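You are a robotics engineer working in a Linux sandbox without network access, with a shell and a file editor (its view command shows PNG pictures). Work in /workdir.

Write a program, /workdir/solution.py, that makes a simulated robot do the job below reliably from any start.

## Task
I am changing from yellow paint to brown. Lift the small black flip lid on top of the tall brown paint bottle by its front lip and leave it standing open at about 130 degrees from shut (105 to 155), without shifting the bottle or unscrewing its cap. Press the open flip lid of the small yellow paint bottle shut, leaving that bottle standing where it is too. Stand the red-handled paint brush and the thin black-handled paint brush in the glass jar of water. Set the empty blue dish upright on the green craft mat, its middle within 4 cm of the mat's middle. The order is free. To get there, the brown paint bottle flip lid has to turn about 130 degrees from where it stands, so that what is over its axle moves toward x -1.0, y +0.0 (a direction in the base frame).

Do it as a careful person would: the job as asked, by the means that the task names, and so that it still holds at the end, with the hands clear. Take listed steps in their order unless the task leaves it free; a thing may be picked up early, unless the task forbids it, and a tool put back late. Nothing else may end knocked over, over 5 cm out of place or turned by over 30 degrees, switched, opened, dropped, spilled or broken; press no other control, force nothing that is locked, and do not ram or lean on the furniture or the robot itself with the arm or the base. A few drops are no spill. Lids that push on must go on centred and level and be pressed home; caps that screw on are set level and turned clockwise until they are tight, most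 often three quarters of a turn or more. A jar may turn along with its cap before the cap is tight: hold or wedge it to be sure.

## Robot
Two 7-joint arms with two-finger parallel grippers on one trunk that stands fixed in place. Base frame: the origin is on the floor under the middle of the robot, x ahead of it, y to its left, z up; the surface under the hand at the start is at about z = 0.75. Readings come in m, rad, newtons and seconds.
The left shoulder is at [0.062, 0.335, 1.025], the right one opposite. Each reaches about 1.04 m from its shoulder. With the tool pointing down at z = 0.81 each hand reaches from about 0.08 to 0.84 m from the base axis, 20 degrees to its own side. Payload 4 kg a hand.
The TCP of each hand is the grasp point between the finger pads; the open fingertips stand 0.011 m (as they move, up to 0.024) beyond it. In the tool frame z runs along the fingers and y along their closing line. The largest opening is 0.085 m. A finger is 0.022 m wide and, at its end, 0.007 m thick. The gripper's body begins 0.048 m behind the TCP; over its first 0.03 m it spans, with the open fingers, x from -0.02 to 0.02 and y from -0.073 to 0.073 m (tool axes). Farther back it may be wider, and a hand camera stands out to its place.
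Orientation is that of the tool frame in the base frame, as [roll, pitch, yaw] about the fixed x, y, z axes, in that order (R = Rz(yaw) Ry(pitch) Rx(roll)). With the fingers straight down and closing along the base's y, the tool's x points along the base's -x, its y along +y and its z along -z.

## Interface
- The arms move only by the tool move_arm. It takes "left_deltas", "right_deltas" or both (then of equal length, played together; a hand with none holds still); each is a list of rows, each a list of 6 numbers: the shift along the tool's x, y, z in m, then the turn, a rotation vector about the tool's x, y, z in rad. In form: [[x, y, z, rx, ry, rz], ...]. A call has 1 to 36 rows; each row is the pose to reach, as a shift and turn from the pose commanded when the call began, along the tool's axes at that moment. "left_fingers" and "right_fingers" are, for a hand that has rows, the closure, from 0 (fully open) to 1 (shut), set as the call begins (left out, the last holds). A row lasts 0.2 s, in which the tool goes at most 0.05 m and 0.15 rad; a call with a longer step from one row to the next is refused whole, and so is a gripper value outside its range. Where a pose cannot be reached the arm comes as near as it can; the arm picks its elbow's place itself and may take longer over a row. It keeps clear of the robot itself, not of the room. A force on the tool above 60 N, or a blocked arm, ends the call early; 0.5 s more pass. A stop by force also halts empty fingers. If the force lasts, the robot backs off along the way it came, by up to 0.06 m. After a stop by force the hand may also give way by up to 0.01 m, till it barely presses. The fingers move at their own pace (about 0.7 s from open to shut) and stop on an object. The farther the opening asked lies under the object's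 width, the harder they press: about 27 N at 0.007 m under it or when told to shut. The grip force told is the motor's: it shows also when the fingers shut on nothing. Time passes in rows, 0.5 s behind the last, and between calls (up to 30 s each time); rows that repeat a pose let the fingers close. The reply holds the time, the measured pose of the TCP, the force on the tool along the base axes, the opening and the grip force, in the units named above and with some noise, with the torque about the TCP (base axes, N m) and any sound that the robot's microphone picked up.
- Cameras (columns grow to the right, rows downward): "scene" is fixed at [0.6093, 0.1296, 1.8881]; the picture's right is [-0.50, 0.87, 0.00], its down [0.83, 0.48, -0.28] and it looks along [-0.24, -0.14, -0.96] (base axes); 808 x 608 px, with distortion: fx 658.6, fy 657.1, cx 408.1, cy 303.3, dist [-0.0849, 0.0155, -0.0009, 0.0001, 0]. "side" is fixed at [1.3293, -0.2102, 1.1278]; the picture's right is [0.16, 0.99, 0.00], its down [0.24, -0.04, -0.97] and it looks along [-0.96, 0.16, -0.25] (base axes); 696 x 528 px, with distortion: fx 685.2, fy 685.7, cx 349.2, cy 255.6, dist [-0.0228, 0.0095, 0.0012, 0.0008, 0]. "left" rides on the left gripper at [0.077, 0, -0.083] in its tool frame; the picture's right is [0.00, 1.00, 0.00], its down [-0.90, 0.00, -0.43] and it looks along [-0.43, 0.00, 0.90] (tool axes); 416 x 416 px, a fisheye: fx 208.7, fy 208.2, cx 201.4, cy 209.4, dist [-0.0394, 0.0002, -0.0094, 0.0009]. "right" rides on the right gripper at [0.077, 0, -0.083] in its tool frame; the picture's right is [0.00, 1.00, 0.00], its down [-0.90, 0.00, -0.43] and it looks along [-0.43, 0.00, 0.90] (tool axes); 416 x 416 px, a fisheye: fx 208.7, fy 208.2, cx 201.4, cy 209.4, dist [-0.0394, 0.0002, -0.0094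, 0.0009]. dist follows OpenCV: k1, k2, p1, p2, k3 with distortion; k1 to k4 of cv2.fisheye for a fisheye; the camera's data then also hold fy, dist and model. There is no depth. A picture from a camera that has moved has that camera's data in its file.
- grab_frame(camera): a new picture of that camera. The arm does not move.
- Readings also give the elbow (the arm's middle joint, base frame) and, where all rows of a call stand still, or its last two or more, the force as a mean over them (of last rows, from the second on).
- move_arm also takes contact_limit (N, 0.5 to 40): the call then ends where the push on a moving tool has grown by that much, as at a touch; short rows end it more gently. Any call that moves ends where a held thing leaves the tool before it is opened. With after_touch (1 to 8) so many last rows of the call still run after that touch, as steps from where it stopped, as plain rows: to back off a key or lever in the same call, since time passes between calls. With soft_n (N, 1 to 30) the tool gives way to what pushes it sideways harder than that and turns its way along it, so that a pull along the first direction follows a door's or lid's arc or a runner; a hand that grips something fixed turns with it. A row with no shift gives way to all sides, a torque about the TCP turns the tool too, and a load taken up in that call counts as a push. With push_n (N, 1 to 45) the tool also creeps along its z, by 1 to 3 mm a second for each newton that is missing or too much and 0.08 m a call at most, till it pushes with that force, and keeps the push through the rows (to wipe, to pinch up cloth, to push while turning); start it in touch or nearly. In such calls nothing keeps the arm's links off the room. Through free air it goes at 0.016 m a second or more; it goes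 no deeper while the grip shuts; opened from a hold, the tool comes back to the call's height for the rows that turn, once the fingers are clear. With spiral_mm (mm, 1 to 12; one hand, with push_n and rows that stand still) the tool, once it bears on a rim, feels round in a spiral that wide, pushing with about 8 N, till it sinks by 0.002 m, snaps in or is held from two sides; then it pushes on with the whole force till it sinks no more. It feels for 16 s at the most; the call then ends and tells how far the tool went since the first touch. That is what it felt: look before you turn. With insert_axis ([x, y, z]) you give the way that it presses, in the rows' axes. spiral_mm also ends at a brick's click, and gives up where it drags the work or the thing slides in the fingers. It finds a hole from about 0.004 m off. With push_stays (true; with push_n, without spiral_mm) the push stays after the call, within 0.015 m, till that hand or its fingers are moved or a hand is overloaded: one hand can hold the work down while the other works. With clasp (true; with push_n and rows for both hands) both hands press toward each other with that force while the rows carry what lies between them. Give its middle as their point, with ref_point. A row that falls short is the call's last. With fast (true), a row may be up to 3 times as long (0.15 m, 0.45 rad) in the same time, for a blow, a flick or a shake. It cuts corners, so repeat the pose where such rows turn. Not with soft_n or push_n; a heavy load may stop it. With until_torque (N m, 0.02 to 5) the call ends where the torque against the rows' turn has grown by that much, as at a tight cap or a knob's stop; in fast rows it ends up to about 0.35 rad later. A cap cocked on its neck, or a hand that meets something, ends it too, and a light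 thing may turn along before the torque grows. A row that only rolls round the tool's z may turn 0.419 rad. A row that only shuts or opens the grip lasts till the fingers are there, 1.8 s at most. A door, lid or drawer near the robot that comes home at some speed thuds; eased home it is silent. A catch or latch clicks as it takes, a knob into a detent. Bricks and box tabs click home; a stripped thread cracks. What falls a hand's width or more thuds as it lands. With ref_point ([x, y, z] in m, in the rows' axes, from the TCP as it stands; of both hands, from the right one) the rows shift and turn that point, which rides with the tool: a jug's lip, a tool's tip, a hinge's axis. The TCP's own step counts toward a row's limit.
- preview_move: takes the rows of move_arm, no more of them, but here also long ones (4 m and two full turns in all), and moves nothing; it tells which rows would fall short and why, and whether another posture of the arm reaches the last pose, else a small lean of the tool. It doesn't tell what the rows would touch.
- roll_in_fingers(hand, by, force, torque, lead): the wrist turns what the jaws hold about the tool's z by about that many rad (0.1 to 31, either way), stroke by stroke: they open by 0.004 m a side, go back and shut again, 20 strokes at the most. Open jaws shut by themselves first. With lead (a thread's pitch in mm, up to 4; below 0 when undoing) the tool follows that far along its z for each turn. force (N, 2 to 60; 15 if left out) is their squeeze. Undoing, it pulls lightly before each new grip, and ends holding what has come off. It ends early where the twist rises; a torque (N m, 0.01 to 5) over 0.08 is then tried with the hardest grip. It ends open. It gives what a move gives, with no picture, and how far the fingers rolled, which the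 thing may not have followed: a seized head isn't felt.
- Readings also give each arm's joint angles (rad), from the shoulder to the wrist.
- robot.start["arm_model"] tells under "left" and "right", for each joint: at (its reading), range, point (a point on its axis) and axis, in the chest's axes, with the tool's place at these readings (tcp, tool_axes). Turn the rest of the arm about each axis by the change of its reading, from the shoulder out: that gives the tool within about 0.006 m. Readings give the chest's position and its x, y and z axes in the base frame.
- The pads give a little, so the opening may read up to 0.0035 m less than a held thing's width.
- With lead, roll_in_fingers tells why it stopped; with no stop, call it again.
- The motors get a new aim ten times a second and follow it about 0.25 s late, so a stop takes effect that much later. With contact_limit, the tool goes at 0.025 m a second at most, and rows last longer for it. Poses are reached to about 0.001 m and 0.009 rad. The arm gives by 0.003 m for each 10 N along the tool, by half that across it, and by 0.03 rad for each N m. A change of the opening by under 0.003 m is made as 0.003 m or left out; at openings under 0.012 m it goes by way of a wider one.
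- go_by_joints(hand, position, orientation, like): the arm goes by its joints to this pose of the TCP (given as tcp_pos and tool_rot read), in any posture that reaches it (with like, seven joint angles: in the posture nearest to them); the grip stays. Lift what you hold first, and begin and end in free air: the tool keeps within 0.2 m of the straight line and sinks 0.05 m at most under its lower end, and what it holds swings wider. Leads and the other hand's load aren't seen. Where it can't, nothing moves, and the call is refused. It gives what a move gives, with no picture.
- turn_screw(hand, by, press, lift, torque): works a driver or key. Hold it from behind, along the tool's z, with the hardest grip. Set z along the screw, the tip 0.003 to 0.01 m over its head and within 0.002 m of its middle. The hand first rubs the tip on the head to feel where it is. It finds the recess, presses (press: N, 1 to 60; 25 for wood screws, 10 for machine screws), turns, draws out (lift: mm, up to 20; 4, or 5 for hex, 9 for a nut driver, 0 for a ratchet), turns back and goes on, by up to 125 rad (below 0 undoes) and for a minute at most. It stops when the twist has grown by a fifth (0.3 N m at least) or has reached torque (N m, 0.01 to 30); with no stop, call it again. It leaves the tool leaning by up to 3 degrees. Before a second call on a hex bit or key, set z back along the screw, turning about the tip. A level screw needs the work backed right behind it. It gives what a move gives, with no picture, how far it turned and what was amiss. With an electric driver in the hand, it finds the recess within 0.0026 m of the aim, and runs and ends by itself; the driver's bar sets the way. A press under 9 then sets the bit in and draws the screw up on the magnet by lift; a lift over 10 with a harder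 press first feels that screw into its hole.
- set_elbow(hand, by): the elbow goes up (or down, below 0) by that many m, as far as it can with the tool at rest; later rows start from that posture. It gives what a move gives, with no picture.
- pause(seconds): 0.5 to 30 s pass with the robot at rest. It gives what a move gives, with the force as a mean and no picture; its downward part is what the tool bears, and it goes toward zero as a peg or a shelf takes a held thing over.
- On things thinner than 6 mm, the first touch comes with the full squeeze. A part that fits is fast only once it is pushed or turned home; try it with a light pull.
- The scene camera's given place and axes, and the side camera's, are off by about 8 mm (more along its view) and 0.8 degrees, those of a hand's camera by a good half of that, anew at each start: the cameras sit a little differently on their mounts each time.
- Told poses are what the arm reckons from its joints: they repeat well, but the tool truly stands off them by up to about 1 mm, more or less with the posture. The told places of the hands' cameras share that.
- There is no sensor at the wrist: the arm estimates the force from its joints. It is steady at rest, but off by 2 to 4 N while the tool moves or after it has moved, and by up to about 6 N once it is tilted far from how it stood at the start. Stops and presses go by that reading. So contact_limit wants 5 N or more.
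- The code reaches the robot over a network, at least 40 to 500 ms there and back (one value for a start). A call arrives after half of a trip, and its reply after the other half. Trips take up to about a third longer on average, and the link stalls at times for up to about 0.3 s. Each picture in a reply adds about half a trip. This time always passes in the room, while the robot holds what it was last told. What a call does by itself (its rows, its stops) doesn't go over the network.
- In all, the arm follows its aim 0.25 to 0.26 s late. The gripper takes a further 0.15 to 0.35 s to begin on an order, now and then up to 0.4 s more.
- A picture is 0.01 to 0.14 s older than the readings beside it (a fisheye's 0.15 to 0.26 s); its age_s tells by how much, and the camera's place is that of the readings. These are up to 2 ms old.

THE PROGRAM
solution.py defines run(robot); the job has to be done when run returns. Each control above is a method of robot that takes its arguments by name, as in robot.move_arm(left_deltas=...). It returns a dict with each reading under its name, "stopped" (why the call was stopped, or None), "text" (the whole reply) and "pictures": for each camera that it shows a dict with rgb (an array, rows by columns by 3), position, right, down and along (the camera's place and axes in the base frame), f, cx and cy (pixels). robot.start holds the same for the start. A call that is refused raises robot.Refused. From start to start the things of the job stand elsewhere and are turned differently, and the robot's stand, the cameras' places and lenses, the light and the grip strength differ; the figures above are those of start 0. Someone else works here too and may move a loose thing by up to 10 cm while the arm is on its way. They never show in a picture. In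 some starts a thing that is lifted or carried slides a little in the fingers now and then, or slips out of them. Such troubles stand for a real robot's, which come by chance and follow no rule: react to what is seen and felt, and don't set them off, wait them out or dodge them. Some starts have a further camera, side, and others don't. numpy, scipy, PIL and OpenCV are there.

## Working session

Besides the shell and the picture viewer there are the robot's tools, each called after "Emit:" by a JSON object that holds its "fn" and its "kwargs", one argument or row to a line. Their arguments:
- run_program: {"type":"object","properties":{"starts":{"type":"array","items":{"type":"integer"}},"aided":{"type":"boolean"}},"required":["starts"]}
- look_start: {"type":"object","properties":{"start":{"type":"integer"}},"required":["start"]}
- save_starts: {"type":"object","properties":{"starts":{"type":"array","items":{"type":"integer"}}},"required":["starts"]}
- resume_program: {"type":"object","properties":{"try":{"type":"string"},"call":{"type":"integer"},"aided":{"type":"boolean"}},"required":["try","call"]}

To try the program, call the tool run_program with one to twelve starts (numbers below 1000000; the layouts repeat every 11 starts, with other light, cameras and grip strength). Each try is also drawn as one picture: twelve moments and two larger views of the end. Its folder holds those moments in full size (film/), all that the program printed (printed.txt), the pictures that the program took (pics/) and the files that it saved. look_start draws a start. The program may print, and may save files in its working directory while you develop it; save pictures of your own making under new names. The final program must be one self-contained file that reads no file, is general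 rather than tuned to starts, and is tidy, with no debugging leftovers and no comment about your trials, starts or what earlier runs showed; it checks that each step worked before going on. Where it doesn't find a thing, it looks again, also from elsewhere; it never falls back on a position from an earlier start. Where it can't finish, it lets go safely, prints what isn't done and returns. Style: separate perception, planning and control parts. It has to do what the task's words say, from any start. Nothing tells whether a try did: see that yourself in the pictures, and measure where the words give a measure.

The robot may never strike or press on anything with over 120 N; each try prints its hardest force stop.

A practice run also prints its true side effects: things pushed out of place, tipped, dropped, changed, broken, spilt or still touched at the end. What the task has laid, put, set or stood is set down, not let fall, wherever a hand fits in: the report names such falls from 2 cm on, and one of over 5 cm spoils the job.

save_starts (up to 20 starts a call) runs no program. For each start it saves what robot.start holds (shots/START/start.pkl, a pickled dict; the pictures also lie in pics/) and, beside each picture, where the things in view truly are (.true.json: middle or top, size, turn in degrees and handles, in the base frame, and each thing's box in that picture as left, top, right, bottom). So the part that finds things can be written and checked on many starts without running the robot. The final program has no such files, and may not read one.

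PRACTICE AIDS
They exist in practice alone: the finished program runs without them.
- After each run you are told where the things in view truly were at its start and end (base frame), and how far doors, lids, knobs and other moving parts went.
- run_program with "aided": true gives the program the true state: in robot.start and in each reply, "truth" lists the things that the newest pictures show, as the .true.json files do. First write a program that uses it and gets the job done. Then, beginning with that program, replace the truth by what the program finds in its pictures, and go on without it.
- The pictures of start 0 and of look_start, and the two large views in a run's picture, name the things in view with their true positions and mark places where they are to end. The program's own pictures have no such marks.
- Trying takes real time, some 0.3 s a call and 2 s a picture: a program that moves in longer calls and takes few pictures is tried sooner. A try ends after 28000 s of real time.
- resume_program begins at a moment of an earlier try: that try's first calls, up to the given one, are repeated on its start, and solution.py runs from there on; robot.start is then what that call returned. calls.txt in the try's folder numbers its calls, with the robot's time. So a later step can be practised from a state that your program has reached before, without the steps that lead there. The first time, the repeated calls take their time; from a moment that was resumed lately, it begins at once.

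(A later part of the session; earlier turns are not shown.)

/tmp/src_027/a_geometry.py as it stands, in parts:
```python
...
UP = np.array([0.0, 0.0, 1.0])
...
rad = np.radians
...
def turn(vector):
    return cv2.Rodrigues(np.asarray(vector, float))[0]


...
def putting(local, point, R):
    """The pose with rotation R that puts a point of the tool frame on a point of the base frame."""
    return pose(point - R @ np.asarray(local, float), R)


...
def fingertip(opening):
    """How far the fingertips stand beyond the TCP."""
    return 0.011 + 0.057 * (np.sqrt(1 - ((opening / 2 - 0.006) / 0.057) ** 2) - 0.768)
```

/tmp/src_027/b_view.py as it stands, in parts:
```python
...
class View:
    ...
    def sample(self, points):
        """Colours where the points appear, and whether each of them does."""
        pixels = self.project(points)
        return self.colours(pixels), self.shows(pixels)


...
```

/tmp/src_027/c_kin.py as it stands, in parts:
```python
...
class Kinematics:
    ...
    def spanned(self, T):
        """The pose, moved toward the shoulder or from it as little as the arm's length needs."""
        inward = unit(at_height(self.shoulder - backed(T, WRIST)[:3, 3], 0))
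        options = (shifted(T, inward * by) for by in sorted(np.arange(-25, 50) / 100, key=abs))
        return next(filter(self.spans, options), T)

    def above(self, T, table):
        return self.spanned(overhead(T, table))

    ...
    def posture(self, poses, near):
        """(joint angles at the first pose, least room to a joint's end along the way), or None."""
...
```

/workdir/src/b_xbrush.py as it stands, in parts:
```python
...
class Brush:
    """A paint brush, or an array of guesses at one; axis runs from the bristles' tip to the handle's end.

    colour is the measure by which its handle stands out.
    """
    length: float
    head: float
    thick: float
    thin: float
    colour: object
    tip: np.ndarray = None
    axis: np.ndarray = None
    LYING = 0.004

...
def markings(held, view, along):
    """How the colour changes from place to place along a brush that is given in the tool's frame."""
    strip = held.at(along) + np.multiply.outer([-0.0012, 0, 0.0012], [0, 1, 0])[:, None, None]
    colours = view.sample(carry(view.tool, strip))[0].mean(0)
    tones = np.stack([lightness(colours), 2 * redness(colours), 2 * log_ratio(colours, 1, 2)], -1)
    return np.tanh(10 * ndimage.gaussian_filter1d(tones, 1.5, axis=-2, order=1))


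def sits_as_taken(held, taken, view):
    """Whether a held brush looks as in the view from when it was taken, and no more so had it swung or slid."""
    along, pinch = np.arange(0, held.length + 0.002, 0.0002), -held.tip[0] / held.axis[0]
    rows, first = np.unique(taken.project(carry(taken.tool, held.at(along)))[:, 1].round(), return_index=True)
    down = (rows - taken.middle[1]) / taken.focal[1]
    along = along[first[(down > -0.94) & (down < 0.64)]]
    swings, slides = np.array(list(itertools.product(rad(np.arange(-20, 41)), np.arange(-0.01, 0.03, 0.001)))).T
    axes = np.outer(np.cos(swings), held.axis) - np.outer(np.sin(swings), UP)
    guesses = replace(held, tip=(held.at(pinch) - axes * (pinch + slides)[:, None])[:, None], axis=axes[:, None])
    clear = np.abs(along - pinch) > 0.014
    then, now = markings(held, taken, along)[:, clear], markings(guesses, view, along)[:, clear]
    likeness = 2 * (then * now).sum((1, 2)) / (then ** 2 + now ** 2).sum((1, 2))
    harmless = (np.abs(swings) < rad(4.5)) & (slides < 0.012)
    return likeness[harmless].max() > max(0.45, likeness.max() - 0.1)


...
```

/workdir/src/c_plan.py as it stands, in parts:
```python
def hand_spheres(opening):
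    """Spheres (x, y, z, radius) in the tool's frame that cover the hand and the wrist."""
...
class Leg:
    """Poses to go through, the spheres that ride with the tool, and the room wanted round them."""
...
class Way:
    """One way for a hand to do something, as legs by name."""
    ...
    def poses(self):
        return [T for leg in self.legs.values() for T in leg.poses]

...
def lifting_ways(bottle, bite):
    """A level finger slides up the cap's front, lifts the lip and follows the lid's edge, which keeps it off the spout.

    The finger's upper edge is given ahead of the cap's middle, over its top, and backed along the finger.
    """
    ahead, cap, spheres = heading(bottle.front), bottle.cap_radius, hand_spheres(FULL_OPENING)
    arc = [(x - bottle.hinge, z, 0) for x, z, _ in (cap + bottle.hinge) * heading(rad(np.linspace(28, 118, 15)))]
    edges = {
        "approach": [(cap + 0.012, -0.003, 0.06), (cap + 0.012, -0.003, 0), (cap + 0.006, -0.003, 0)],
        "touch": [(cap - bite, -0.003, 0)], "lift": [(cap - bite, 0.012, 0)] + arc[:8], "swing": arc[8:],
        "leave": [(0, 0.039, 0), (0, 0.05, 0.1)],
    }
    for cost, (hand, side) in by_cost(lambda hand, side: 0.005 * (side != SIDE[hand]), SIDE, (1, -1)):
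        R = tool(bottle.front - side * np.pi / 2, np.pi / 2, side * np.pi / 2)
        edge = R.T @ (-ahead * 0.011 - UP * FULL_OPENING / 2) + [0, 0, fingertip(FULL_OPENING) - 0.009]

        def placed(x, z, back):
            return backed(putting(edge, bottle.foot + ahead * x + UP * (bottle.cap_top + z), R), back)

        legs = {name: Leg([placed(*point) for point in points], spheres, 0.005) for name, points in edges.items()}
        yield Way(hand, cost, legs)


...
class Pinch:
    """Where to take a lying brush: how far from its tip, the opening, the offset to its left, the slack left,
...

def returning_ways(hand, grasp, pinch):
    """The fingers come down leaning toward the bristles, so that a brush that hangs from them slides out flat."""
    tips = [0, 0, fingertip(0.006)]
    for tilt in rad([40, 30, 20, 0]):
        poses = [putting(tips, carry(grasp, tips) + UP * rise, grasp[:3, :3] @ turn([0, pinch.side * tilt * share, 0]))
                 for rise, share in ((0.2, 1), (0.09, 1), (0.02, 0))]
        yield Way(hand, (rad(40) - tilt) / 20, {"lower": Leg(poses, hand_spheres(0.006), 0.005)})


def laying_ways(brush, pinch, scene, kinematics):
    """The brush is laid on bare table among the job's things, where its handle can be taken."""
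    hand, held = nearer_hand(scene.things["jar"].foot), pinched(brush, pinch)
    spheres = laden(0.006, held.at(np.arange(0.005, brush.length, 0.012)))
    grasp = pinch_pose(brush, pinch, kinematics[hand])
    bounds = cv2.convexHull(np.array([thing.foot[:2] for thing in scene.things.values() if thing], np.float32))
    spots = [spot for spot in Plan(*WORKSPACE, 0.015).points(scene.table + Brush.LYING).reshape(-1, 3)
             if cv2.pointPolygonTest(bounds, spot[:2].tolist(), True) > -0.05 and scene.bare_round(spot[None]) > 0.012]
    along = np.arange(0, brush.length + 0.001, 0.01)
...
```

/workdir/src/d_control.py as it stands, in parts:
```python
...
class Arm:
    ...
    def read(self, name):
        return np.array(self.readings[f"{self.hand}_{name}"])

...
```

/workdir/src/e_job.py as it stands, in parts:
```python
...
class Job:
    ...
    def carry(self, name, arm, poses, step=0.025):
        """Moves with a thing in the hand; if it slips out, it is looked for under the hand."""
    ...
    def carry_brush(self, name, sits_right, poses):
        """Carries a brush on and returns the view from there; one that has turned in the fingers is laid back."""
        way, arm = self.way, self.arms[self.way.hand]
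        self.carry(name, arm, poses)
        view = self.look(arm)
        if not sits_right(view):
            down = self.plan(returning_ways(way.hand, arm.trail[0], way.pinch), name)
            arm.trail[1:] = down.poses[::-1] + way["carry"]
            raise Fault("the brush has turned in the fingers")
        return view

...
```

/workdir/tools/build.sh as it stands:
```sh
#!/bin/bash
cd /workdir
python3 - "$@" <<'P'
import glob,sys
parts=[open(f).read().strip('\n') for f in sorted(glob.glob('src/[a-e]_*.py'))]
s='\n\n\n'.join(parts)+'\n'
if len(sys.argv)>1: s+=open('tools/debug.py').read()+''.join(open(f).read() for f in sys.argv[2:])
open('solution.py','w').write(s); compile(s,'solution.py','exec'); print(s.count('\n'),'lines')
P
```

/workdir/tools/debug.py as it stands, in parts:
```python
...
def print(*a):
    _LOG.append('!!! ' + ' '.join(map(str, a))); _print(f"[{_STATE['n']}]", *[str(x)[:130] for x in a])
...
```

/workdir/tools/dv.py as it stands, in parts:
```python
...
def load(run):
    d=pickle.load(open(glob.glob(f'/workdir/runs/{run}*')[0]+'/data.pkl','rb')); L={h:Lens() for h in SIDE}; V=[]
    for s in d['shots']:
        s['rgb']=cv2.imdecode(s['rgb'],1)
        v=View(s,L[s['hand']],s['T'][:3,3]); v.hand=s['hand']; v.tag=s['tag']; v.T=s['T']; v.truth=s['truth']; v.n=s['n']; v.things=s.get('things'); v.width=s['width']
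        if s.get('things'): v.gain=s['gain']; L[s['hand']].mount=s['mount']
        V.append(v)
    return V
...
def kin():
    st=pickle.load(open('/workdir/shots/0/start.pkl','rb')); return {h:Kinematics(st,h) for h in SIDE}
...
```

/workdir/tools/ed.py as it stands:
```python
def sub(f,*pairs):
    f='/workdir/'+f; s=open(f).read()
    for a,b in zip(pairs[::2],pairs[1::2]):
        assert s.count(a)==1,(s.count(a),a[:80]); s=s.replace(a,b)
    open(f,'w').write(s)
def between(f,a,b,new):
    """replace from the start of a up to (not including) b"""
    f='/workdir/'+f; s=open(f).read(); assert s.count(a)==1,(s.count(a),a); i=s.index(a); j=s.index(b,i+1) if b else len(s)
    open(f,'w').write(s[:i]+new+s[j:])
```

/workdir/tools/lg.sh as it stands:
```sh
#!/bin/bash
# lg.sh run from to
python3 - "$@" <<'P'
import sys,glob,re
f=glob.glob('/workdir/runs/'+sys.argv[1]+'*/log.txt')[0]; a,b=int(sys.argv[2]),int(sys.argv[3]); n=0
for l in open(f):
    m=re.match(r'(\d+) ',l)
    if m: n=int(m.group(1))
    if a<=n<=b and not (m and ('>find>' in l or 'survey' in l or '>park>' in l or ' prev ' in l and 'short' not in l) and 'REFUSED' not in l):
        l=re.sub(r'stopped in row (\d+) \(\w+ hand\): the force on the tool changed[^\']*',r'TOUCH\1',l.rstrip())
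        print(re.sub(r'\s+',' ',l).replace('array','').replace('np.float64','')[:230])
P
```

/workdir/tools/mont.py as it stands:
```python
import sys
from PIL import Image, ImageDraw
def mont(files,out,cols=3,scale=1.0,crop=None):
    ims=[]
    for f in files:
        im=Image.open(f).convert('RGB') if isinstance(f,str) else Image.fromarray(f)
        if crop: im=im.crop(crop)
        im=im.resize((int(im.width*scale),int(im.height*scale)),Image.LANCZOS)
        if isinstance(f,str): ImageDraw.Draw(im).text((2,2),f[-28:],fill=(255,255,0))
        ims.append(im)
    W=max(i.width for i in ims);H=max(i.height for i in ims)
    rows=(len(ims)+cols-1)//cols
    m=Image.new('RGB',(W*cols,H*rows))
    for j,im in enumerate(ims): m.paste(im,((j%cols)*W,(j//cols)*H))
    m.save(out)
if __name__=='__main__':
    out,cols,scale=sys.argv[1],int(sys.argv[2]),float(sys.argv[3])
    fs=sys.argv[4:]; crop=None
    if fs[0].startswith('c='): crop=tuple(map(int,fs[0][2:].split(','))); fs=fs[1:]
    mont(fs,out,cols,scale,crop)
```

```bash
cd /workdir; python3 - <<'E'
exec(open('/workdir/tools/ed.py').read())
sub('src/b_xbrush.py','''    colours = view.sample(carry(view.tool, strip))[0].mean(0)
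''','''    colours = view.sample(carry(view.tool, strip))[0].mean(0) + 30
''','max(0.45, likeness','max(0.42, likeness')
E
tools/lg.sh 032_start134 262 286 | grep -v HELD | cut -c1-200; cat > /tmp/t9.py <<'E'
exec(open('/workdir/tools/dv.py').read())
K=kin()
for run in ('032_start134','032_start135','032_start132'):
  d=pickle.load(open(f'runs/{run}/data.pkl','rb')); V=load(run)
  for ref,r in {r['ref']:r for r in d['held']}.items():
    g=V[ref].T; side=int(np.sign(r['tip'][0])); k=K[V[ref].hand]
    print(run,g[:3,3],side,[(sum(map(k.spans,w.poses)),(lambda p:p and round(p[1],2))(k.posture([k.above(w.poses[0],0.75)]+w.poses,np.zeros(7)))) for w in returning_ways(V[ref].hand,g,Pinch(0,0,0,0,side))])
E
python3 /tmp/t9.py
```

```text
264 t486 r move stand_brush>take_brush>begin>travel>rise>move [ 0.6599 -0.0614 1.0014] F[ 0.1 -1.4 -1.6] w0.0851
265 t490 r go_b stand_brush>take_brush>begin>travel>swing [ 0.6591 -0.0572 1.0017] F[ 0.5 -1.1 -1.3] w0.0851
267 t492 r move stand_brush>take_brush>begin>travel>move [ 0.6958 -0.0383 0.8559] F[ 0.9 -0.1 -1.1] w0.0851
 # best_pinch 0.124 open 0.0175 off 0.0000 slack 0.0120 (0s)
270 t495 r move stand_brush>take_brush>grip [ 0.6956 -0.0385 0.8546] F[ 0.3 0. -1.8] w0.0177
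271 t497 r move stand_brush>take_brush>move [ 0.6963 -0.0394 0.8006] F[-0.2 -1. -1.1] w0.0177
272 t500 r move stand_brush>take_brush>touch_down>feel [ 0.6966 -0.0393 0.7746] F[-0.7 -0.6 0.3] w0.0177 ["TOUCH16's line, as far along as "]
 TRUE round~ush [0.671, -0.014, 0.754] 89
273 t502 r move stand_brush>take_brush>take>grip [ 0.6966 -0.0392 0.7746] F[-0.6 -0.4 -0.4] w0.0064
 TRUE round~ush [0.606, -0.087, 1.006] 90
276 t509 r move stand_brush>carry_brush>carry>move [ 0.5932 -0.1197 1.0274] F[ 0.7 -1. -1.2] w0.0064
 TRUE round~ush [0.494, -0.273, 1.007] 89
277 t514 r move stand_brush>carry_brush>carry>move [ 0.4808 -0.2419 1.0276] F[ 0.8 0.7 -1.4] w0.0064
 TRUE round~ush [0.462, -0.297, 1.007] 89
278 t516 r move stand_brush>carry_brush>carry>move [ 0.4622 -0.2624 1.0279] F[-1.1 -0.3 -1.2] w0.0064
 # sits_as_taken True (1s)
!!! Trying to stand the black brush in the jar: there is no clear way to handle the black brush
 TRUE round~ush [0.596, -0.124, 1.007] 89
281 t524 r move withdraw>withdraw>put_back>move [ 0.5699 -0.1457 1.0281] F[ 0.3 -1.1 -1.9] w0.0064
 TRUE round~ush [0.656, -0.02, 0.851] 89
282 t529 r move withdraw>withdraw>put_back>move [ 0.6813 -0.0448 0.8714] F[-0.2 -0.9 -1.9] w0.0064
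 TRUE round~ush [0.671, -0.016, 0.773] 89
283 t531 r move withdraw>withdraw>put_back>move [ 0.696 -0.0403 0.794 ] F[-0.8 -1.2 -1.2] w0.0064
 TRUE round~ush [0.672, -0.014, 0.754] 89
284 t534 r move withdraw>withdraw>put_back>feel [ 0.6971 -0.0388 0.7744] F[-0.6 -0.6 2.6] w0.0064
285 t536 r move withdraw>withdraw>put_back>release>grip [ 0.697 -0.0388 0.7745] F[ 0.5 0.4 -1.6] w0.0179
286 t537 r move withdraw>withdraw>move [ 0.6966 -0.0393 0.8203] F[-1.1 -1.1 -2.2] w0.0179
032_start134 [ 0.6126 -0.3318  0.7747] 1 [(np.int64(3), np.float64(0.45)), (np.int64(3), np.float64(0.53)), (np.int64(3), np.float64(0.59)), (np.int64(3), np.float64(0.65))]
032_start134 [ 0.6121 -0.3366  0.7748] 1 [(np.int64(3), np.float64(0.45)), (np.int64(3), np.float64(0.53)), (np.int64(3), np.float64(0.59)), (np.int64(3), np.float64(0.66))]
032_start134 [ 0.6121 -0.3355  0.7745] 1 [(np.int64(3), np.float64(0.44)), (np.int64(3), np.float64(0.52)), (np.int64(3), np.float64(0.58)), (np.int64(3), np.float64(0.65))]
032_start134 [ 0.6966 -0.0393  0.7746] 1 [(np.int64(1), None), (np.int64(1), None), (np.int64(1), None), (np.int64(2), None)]
032_start134 [ 0.6969 -0.0404  0.7746] -1 [(np.int64(1), None), (np.int64(1), None), (np.int64(1), None), (np.int64(2), None)]
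032_start134 [ 0.6971 -0.0398  0.7746] 1 [(np.int64(1), None), (np.int64(1), None), (np.int64(1), None), (np.int64(2), None)]
032_start135 [ 0.6625 -0.3365  0.7738] 1 [(np.int64(3), np.float64(0.36)), (np.int64(3), np.float64(0.43)), (np.int64(3), np.float64(0.48)), (np.int64(3), np.float64(0.55))]
032_start135 [ 0.6617 -0.3353  0.7738] 1 [(np.int64(3), np.float64(0.35)), (np.int64(3), np.float64(0.42)), (np.int64(3), np.float64(0.47)), (np.int64(3), np.float64(0.54))]
032_start135 [ 0.6612 -0.3361  0.7738] 1 [(np.int64(3), np.float64(0.34)), (np.int64(3), np.float64(0.41)), (np.int64(3), np.float64(0.47)), (np.int64(3), np.float64(0.54))]
032_start135 [ 0.5238 -0.1419  0.7737] -1 [(np.int64(2), None), (np.int64(3), None), (np.int64(3), np.float64(0.2)), (np.int64(3), np.float64(0.74))]
032_start135 [ 0.5219 -0.1422  0.7738] -1 [(np.int64(2), None), (np.int64(3), None), (np.int64(3), np.float64(0.22)), (np.int64(3), np.float64(0.76))]
032_start135 [ 0.5226 -0.143   0.7738] -1 [(np.int64(2), None), (np.int64(3), None), (np.int64(3), np.float64(0.22)), (np.int64(3), np.float64(0.76))]
032_start132 [ 0.563  -0.331   0.7743] 1 [(np.int64(3), np.float64(0.52)), (np.int64(3), np.float64(0.61)), (np.int64(3), np.float64(0.68)), (np.int64(3), np.float64(0.74))]
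032_start132 [ 0.562  -0.3361  0.7744] 1 [(np.int64(3), np.float64(0.5)), (np.int64(3), np.float64(0.58)), (np.int64(3), np.float64(0.66)), (np.int64(3), np.float64(0.74))]
032_start132 [ 0.5626 -0.3355  0.7742] 1 [(np.int64(3), np.float64(0.49)), (np.int64(3), np.float64(0.58)), (np.int64(3), np.float64(0.65)), (np.int64(3), np.float64(0.74))]
032_start132 [ 0.5659 -0.0409  0.7742] -1 [(np.int64(1), None), (np.int64(1), None), (np.int64(2), None), (np.int64(3), np.float64(0.59))]
032_start132 [ 0.5683 -0.04    0.7742] -1 [(np.int64(1), None), (np.int64(1), None), (np.int64(2), None), (np.int64(3), np.float64(0.58))]
032_start132 [ 0.5665 -0.0393  0.7744] -1 [(np.int64(1), None), (np.int64(1), None), (np.int64(2), None), (np.int64(3), np.float64(0.59))]
```

```bash
cd /workdir; python3 - <<'E'
exec(open('/workdir/tools/ed.py').read())
between('src/c_plan.py','def returning_ways','def laying_ways','''def returning_ways(hand, grasp, pinch, kinematics):
    """The fingers come down leaning toward the bristles, so that a brush that hangs from them slides out flat."""
    tips = [0, 0, fingertip(0.006)]
    for tilt in rad([40, 30, 20, 10, 0]):
        over, low, end = (putting(tips, carry(grasp, tips) + UP * rise, grasp[:3, :3] @ turn([0, pinch.side * lean, 0]))
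                          for rise, lean in ((0.2, tilt), (0.075, tilt), (0.02, 0)))
        poses = [kinematics.spanned(over), low, end]
        yield Way(hand, (rad(40) - tilt) / 20, {"lower": Leg(poses, hand_spheres(0.006), 0.005)})


''')
sub('src/e_job.py','returning_ways(way.hand, arm.trail[0], way.pinch)','returning_ways(way.hand, arm.trail[0], way.pinch, arm.kinematics)')
E
sed -i 's/Pinch(0,0,0,0,side))/Pinch(0,0,0,0,side),k)/; s/(sum(map(k.spans,w.poses)),(lambda p:p and round(p\[1\],2))/(int(sum(map(k.spans,w.poses))),(lambda p:p and float(round(p[1],2)))/' /tmp/t9.py; python3 /tmp/t9.py;  awk 'length>120' src/*.py
```

```text
032_start134 [ 0.6126 -0.3318  0.7747] 1 [(3, 0.45), (3, 0.53), (3, 0.59), (3, 0.64), (3, 0.65)]
032_start134 [ 0.6121 -0.3366  0.7748] 1 [(3, 0.45), (3, 0.53), (3, 0.59), (3, 0.64), (3, 0.66)]
032_start134 [ 0.6121 -0.3355  0.7745] 1 [(3, 0.44), (3, 0.52), (3, 0.58), (3, 0.63), (3, 0.65)]
032_start134 [ 0.6966 -0.0393  0.7746] 1 [(2, None), (2, None), (2, None), (2, None), (3, 0.32)]
032_start134 [ 0.6969 -0.0404  0.7746] -1 [(2, None), (2, None), (2, None), (2, None), (3, 0.3)]
032_start134 [ 0.6971 -0.0398  0.7746] 1 [(2, None), (2, None), (2, None), (2, None), (3, 0.31)]
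032_start135 [ 0.6625 -0.3365  0.7738] 1 [(3, 0.36), (3, 0.43), (3, 0.48), (3, 0.53), (3, 0.55)]
032_start135 [ 0.6617 -0.3353  0.7738] 1 [(3, 0.35), (3, 0.42), (3, 0.47), (3, 0.52), (3, 0.54)]
032_start135 [ 0.6612 -0.3361  0.7738] 1 [(3, 0.34), (3, 0.41), (3, 0.47), (3, 0.51), (3, 0.54)]
032_start135 [ 0.5238 -0.1419  0.7737] -1 [(3, None), (3, None), (3, 0.2), (3, 0.48), (3, 0.74)]
032_start135 [ 0.5219 -0.1422  0.7738] -1 [(3, None), (3, None), (3, 0.22), (3, 0.49), (3, 0.76)]
032_start135 [ 0.5226 -0.143   0.7738] -1 [(3, None), (3, None), (3, 0.22), (3, 0.49), (3, 0.76)]
032_start132 [ 0.563  -0.331   0.7743] 1 [(3, 0.52), (3, 0.61), (3, 0.68), (3, 0.72), (3, 0.74)]
032_start132 [ 0.562  -0.3361  0.7744] 1 [(3, 0.5), (3, 0.58), (3, 0.66), (3, 0.71), (3, 0.74)]
032_start132 [ 0.5626 -0.3355  0.7742] 1 [(3, 0.49), (3, 0.58), (3, 0.65), (3, 0.71), (3, 0.74)]
032_start132 [ 0.5659 -0.0409  0.7742] -1 [(2, None), (2, None), (3, None), (3, 0.25), (3, 0.59)]
032_start132 [ 0.5683 -0.04    0.7742] -1 [(2, None), (2, None), (3, None), (3, 0.24), (3, 0.58)]
032_start132 [ 0.5665 -0.0393  0.7744] -1 [(2, None), (2, None), (3, None), (3, 0.24), (3, 0.59)]
```

```bash
cd /workdir; python3 - <<'E'
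exec(open('/workdir/tools/ed.py').read())
sub('src/c_plan.py','np.linspace(28, 118, 15)','np.linspace(28, 116, 15)')
sub('src/b_xbrush.py','''    """A paint brush, or an array of guesses at one; axis runs from the bristles' tip to the handle's end.

    colour is the measure by which its handle stands out.
    """
''','''    """A paint brush, or an array of guesses at one.

    axis runs from the bristles' tip to the handle's end; colour is the measure by which the handle stands out.
    """
''')
E
tools/build.sh; python3 -m pyflakes solution.py 2>&1 | head; python3 - <<'E'
import ast,re,collections
s=open('/workdir/solution.py').read(); t=ast.parse(s)
names=[n.name for n in ast.walk(t) if isinstance(n,(ast.FunctionDef,ast.ClassDef))]+[x.id for n in t.body if isinstance(n,ast.Assign) for x in ast.walk(n.targets[0]) if isinstance(x,ast.Name)]
print([n for n in names if len(re.findall(r'\b'+n+r'\b',s))<2], max(map(len,s.split('\n'))))
print(re.findall(r'.*(?:open\(|truth|pickle|debug).*',s))
E
rm -rf /tmp/src_033; cp -r src /tmp/src_033
```

```text
1893 lines
python3.13: No module named pyflakes
['__getitem__'] 120
['    def brown_is_open(self):']
```

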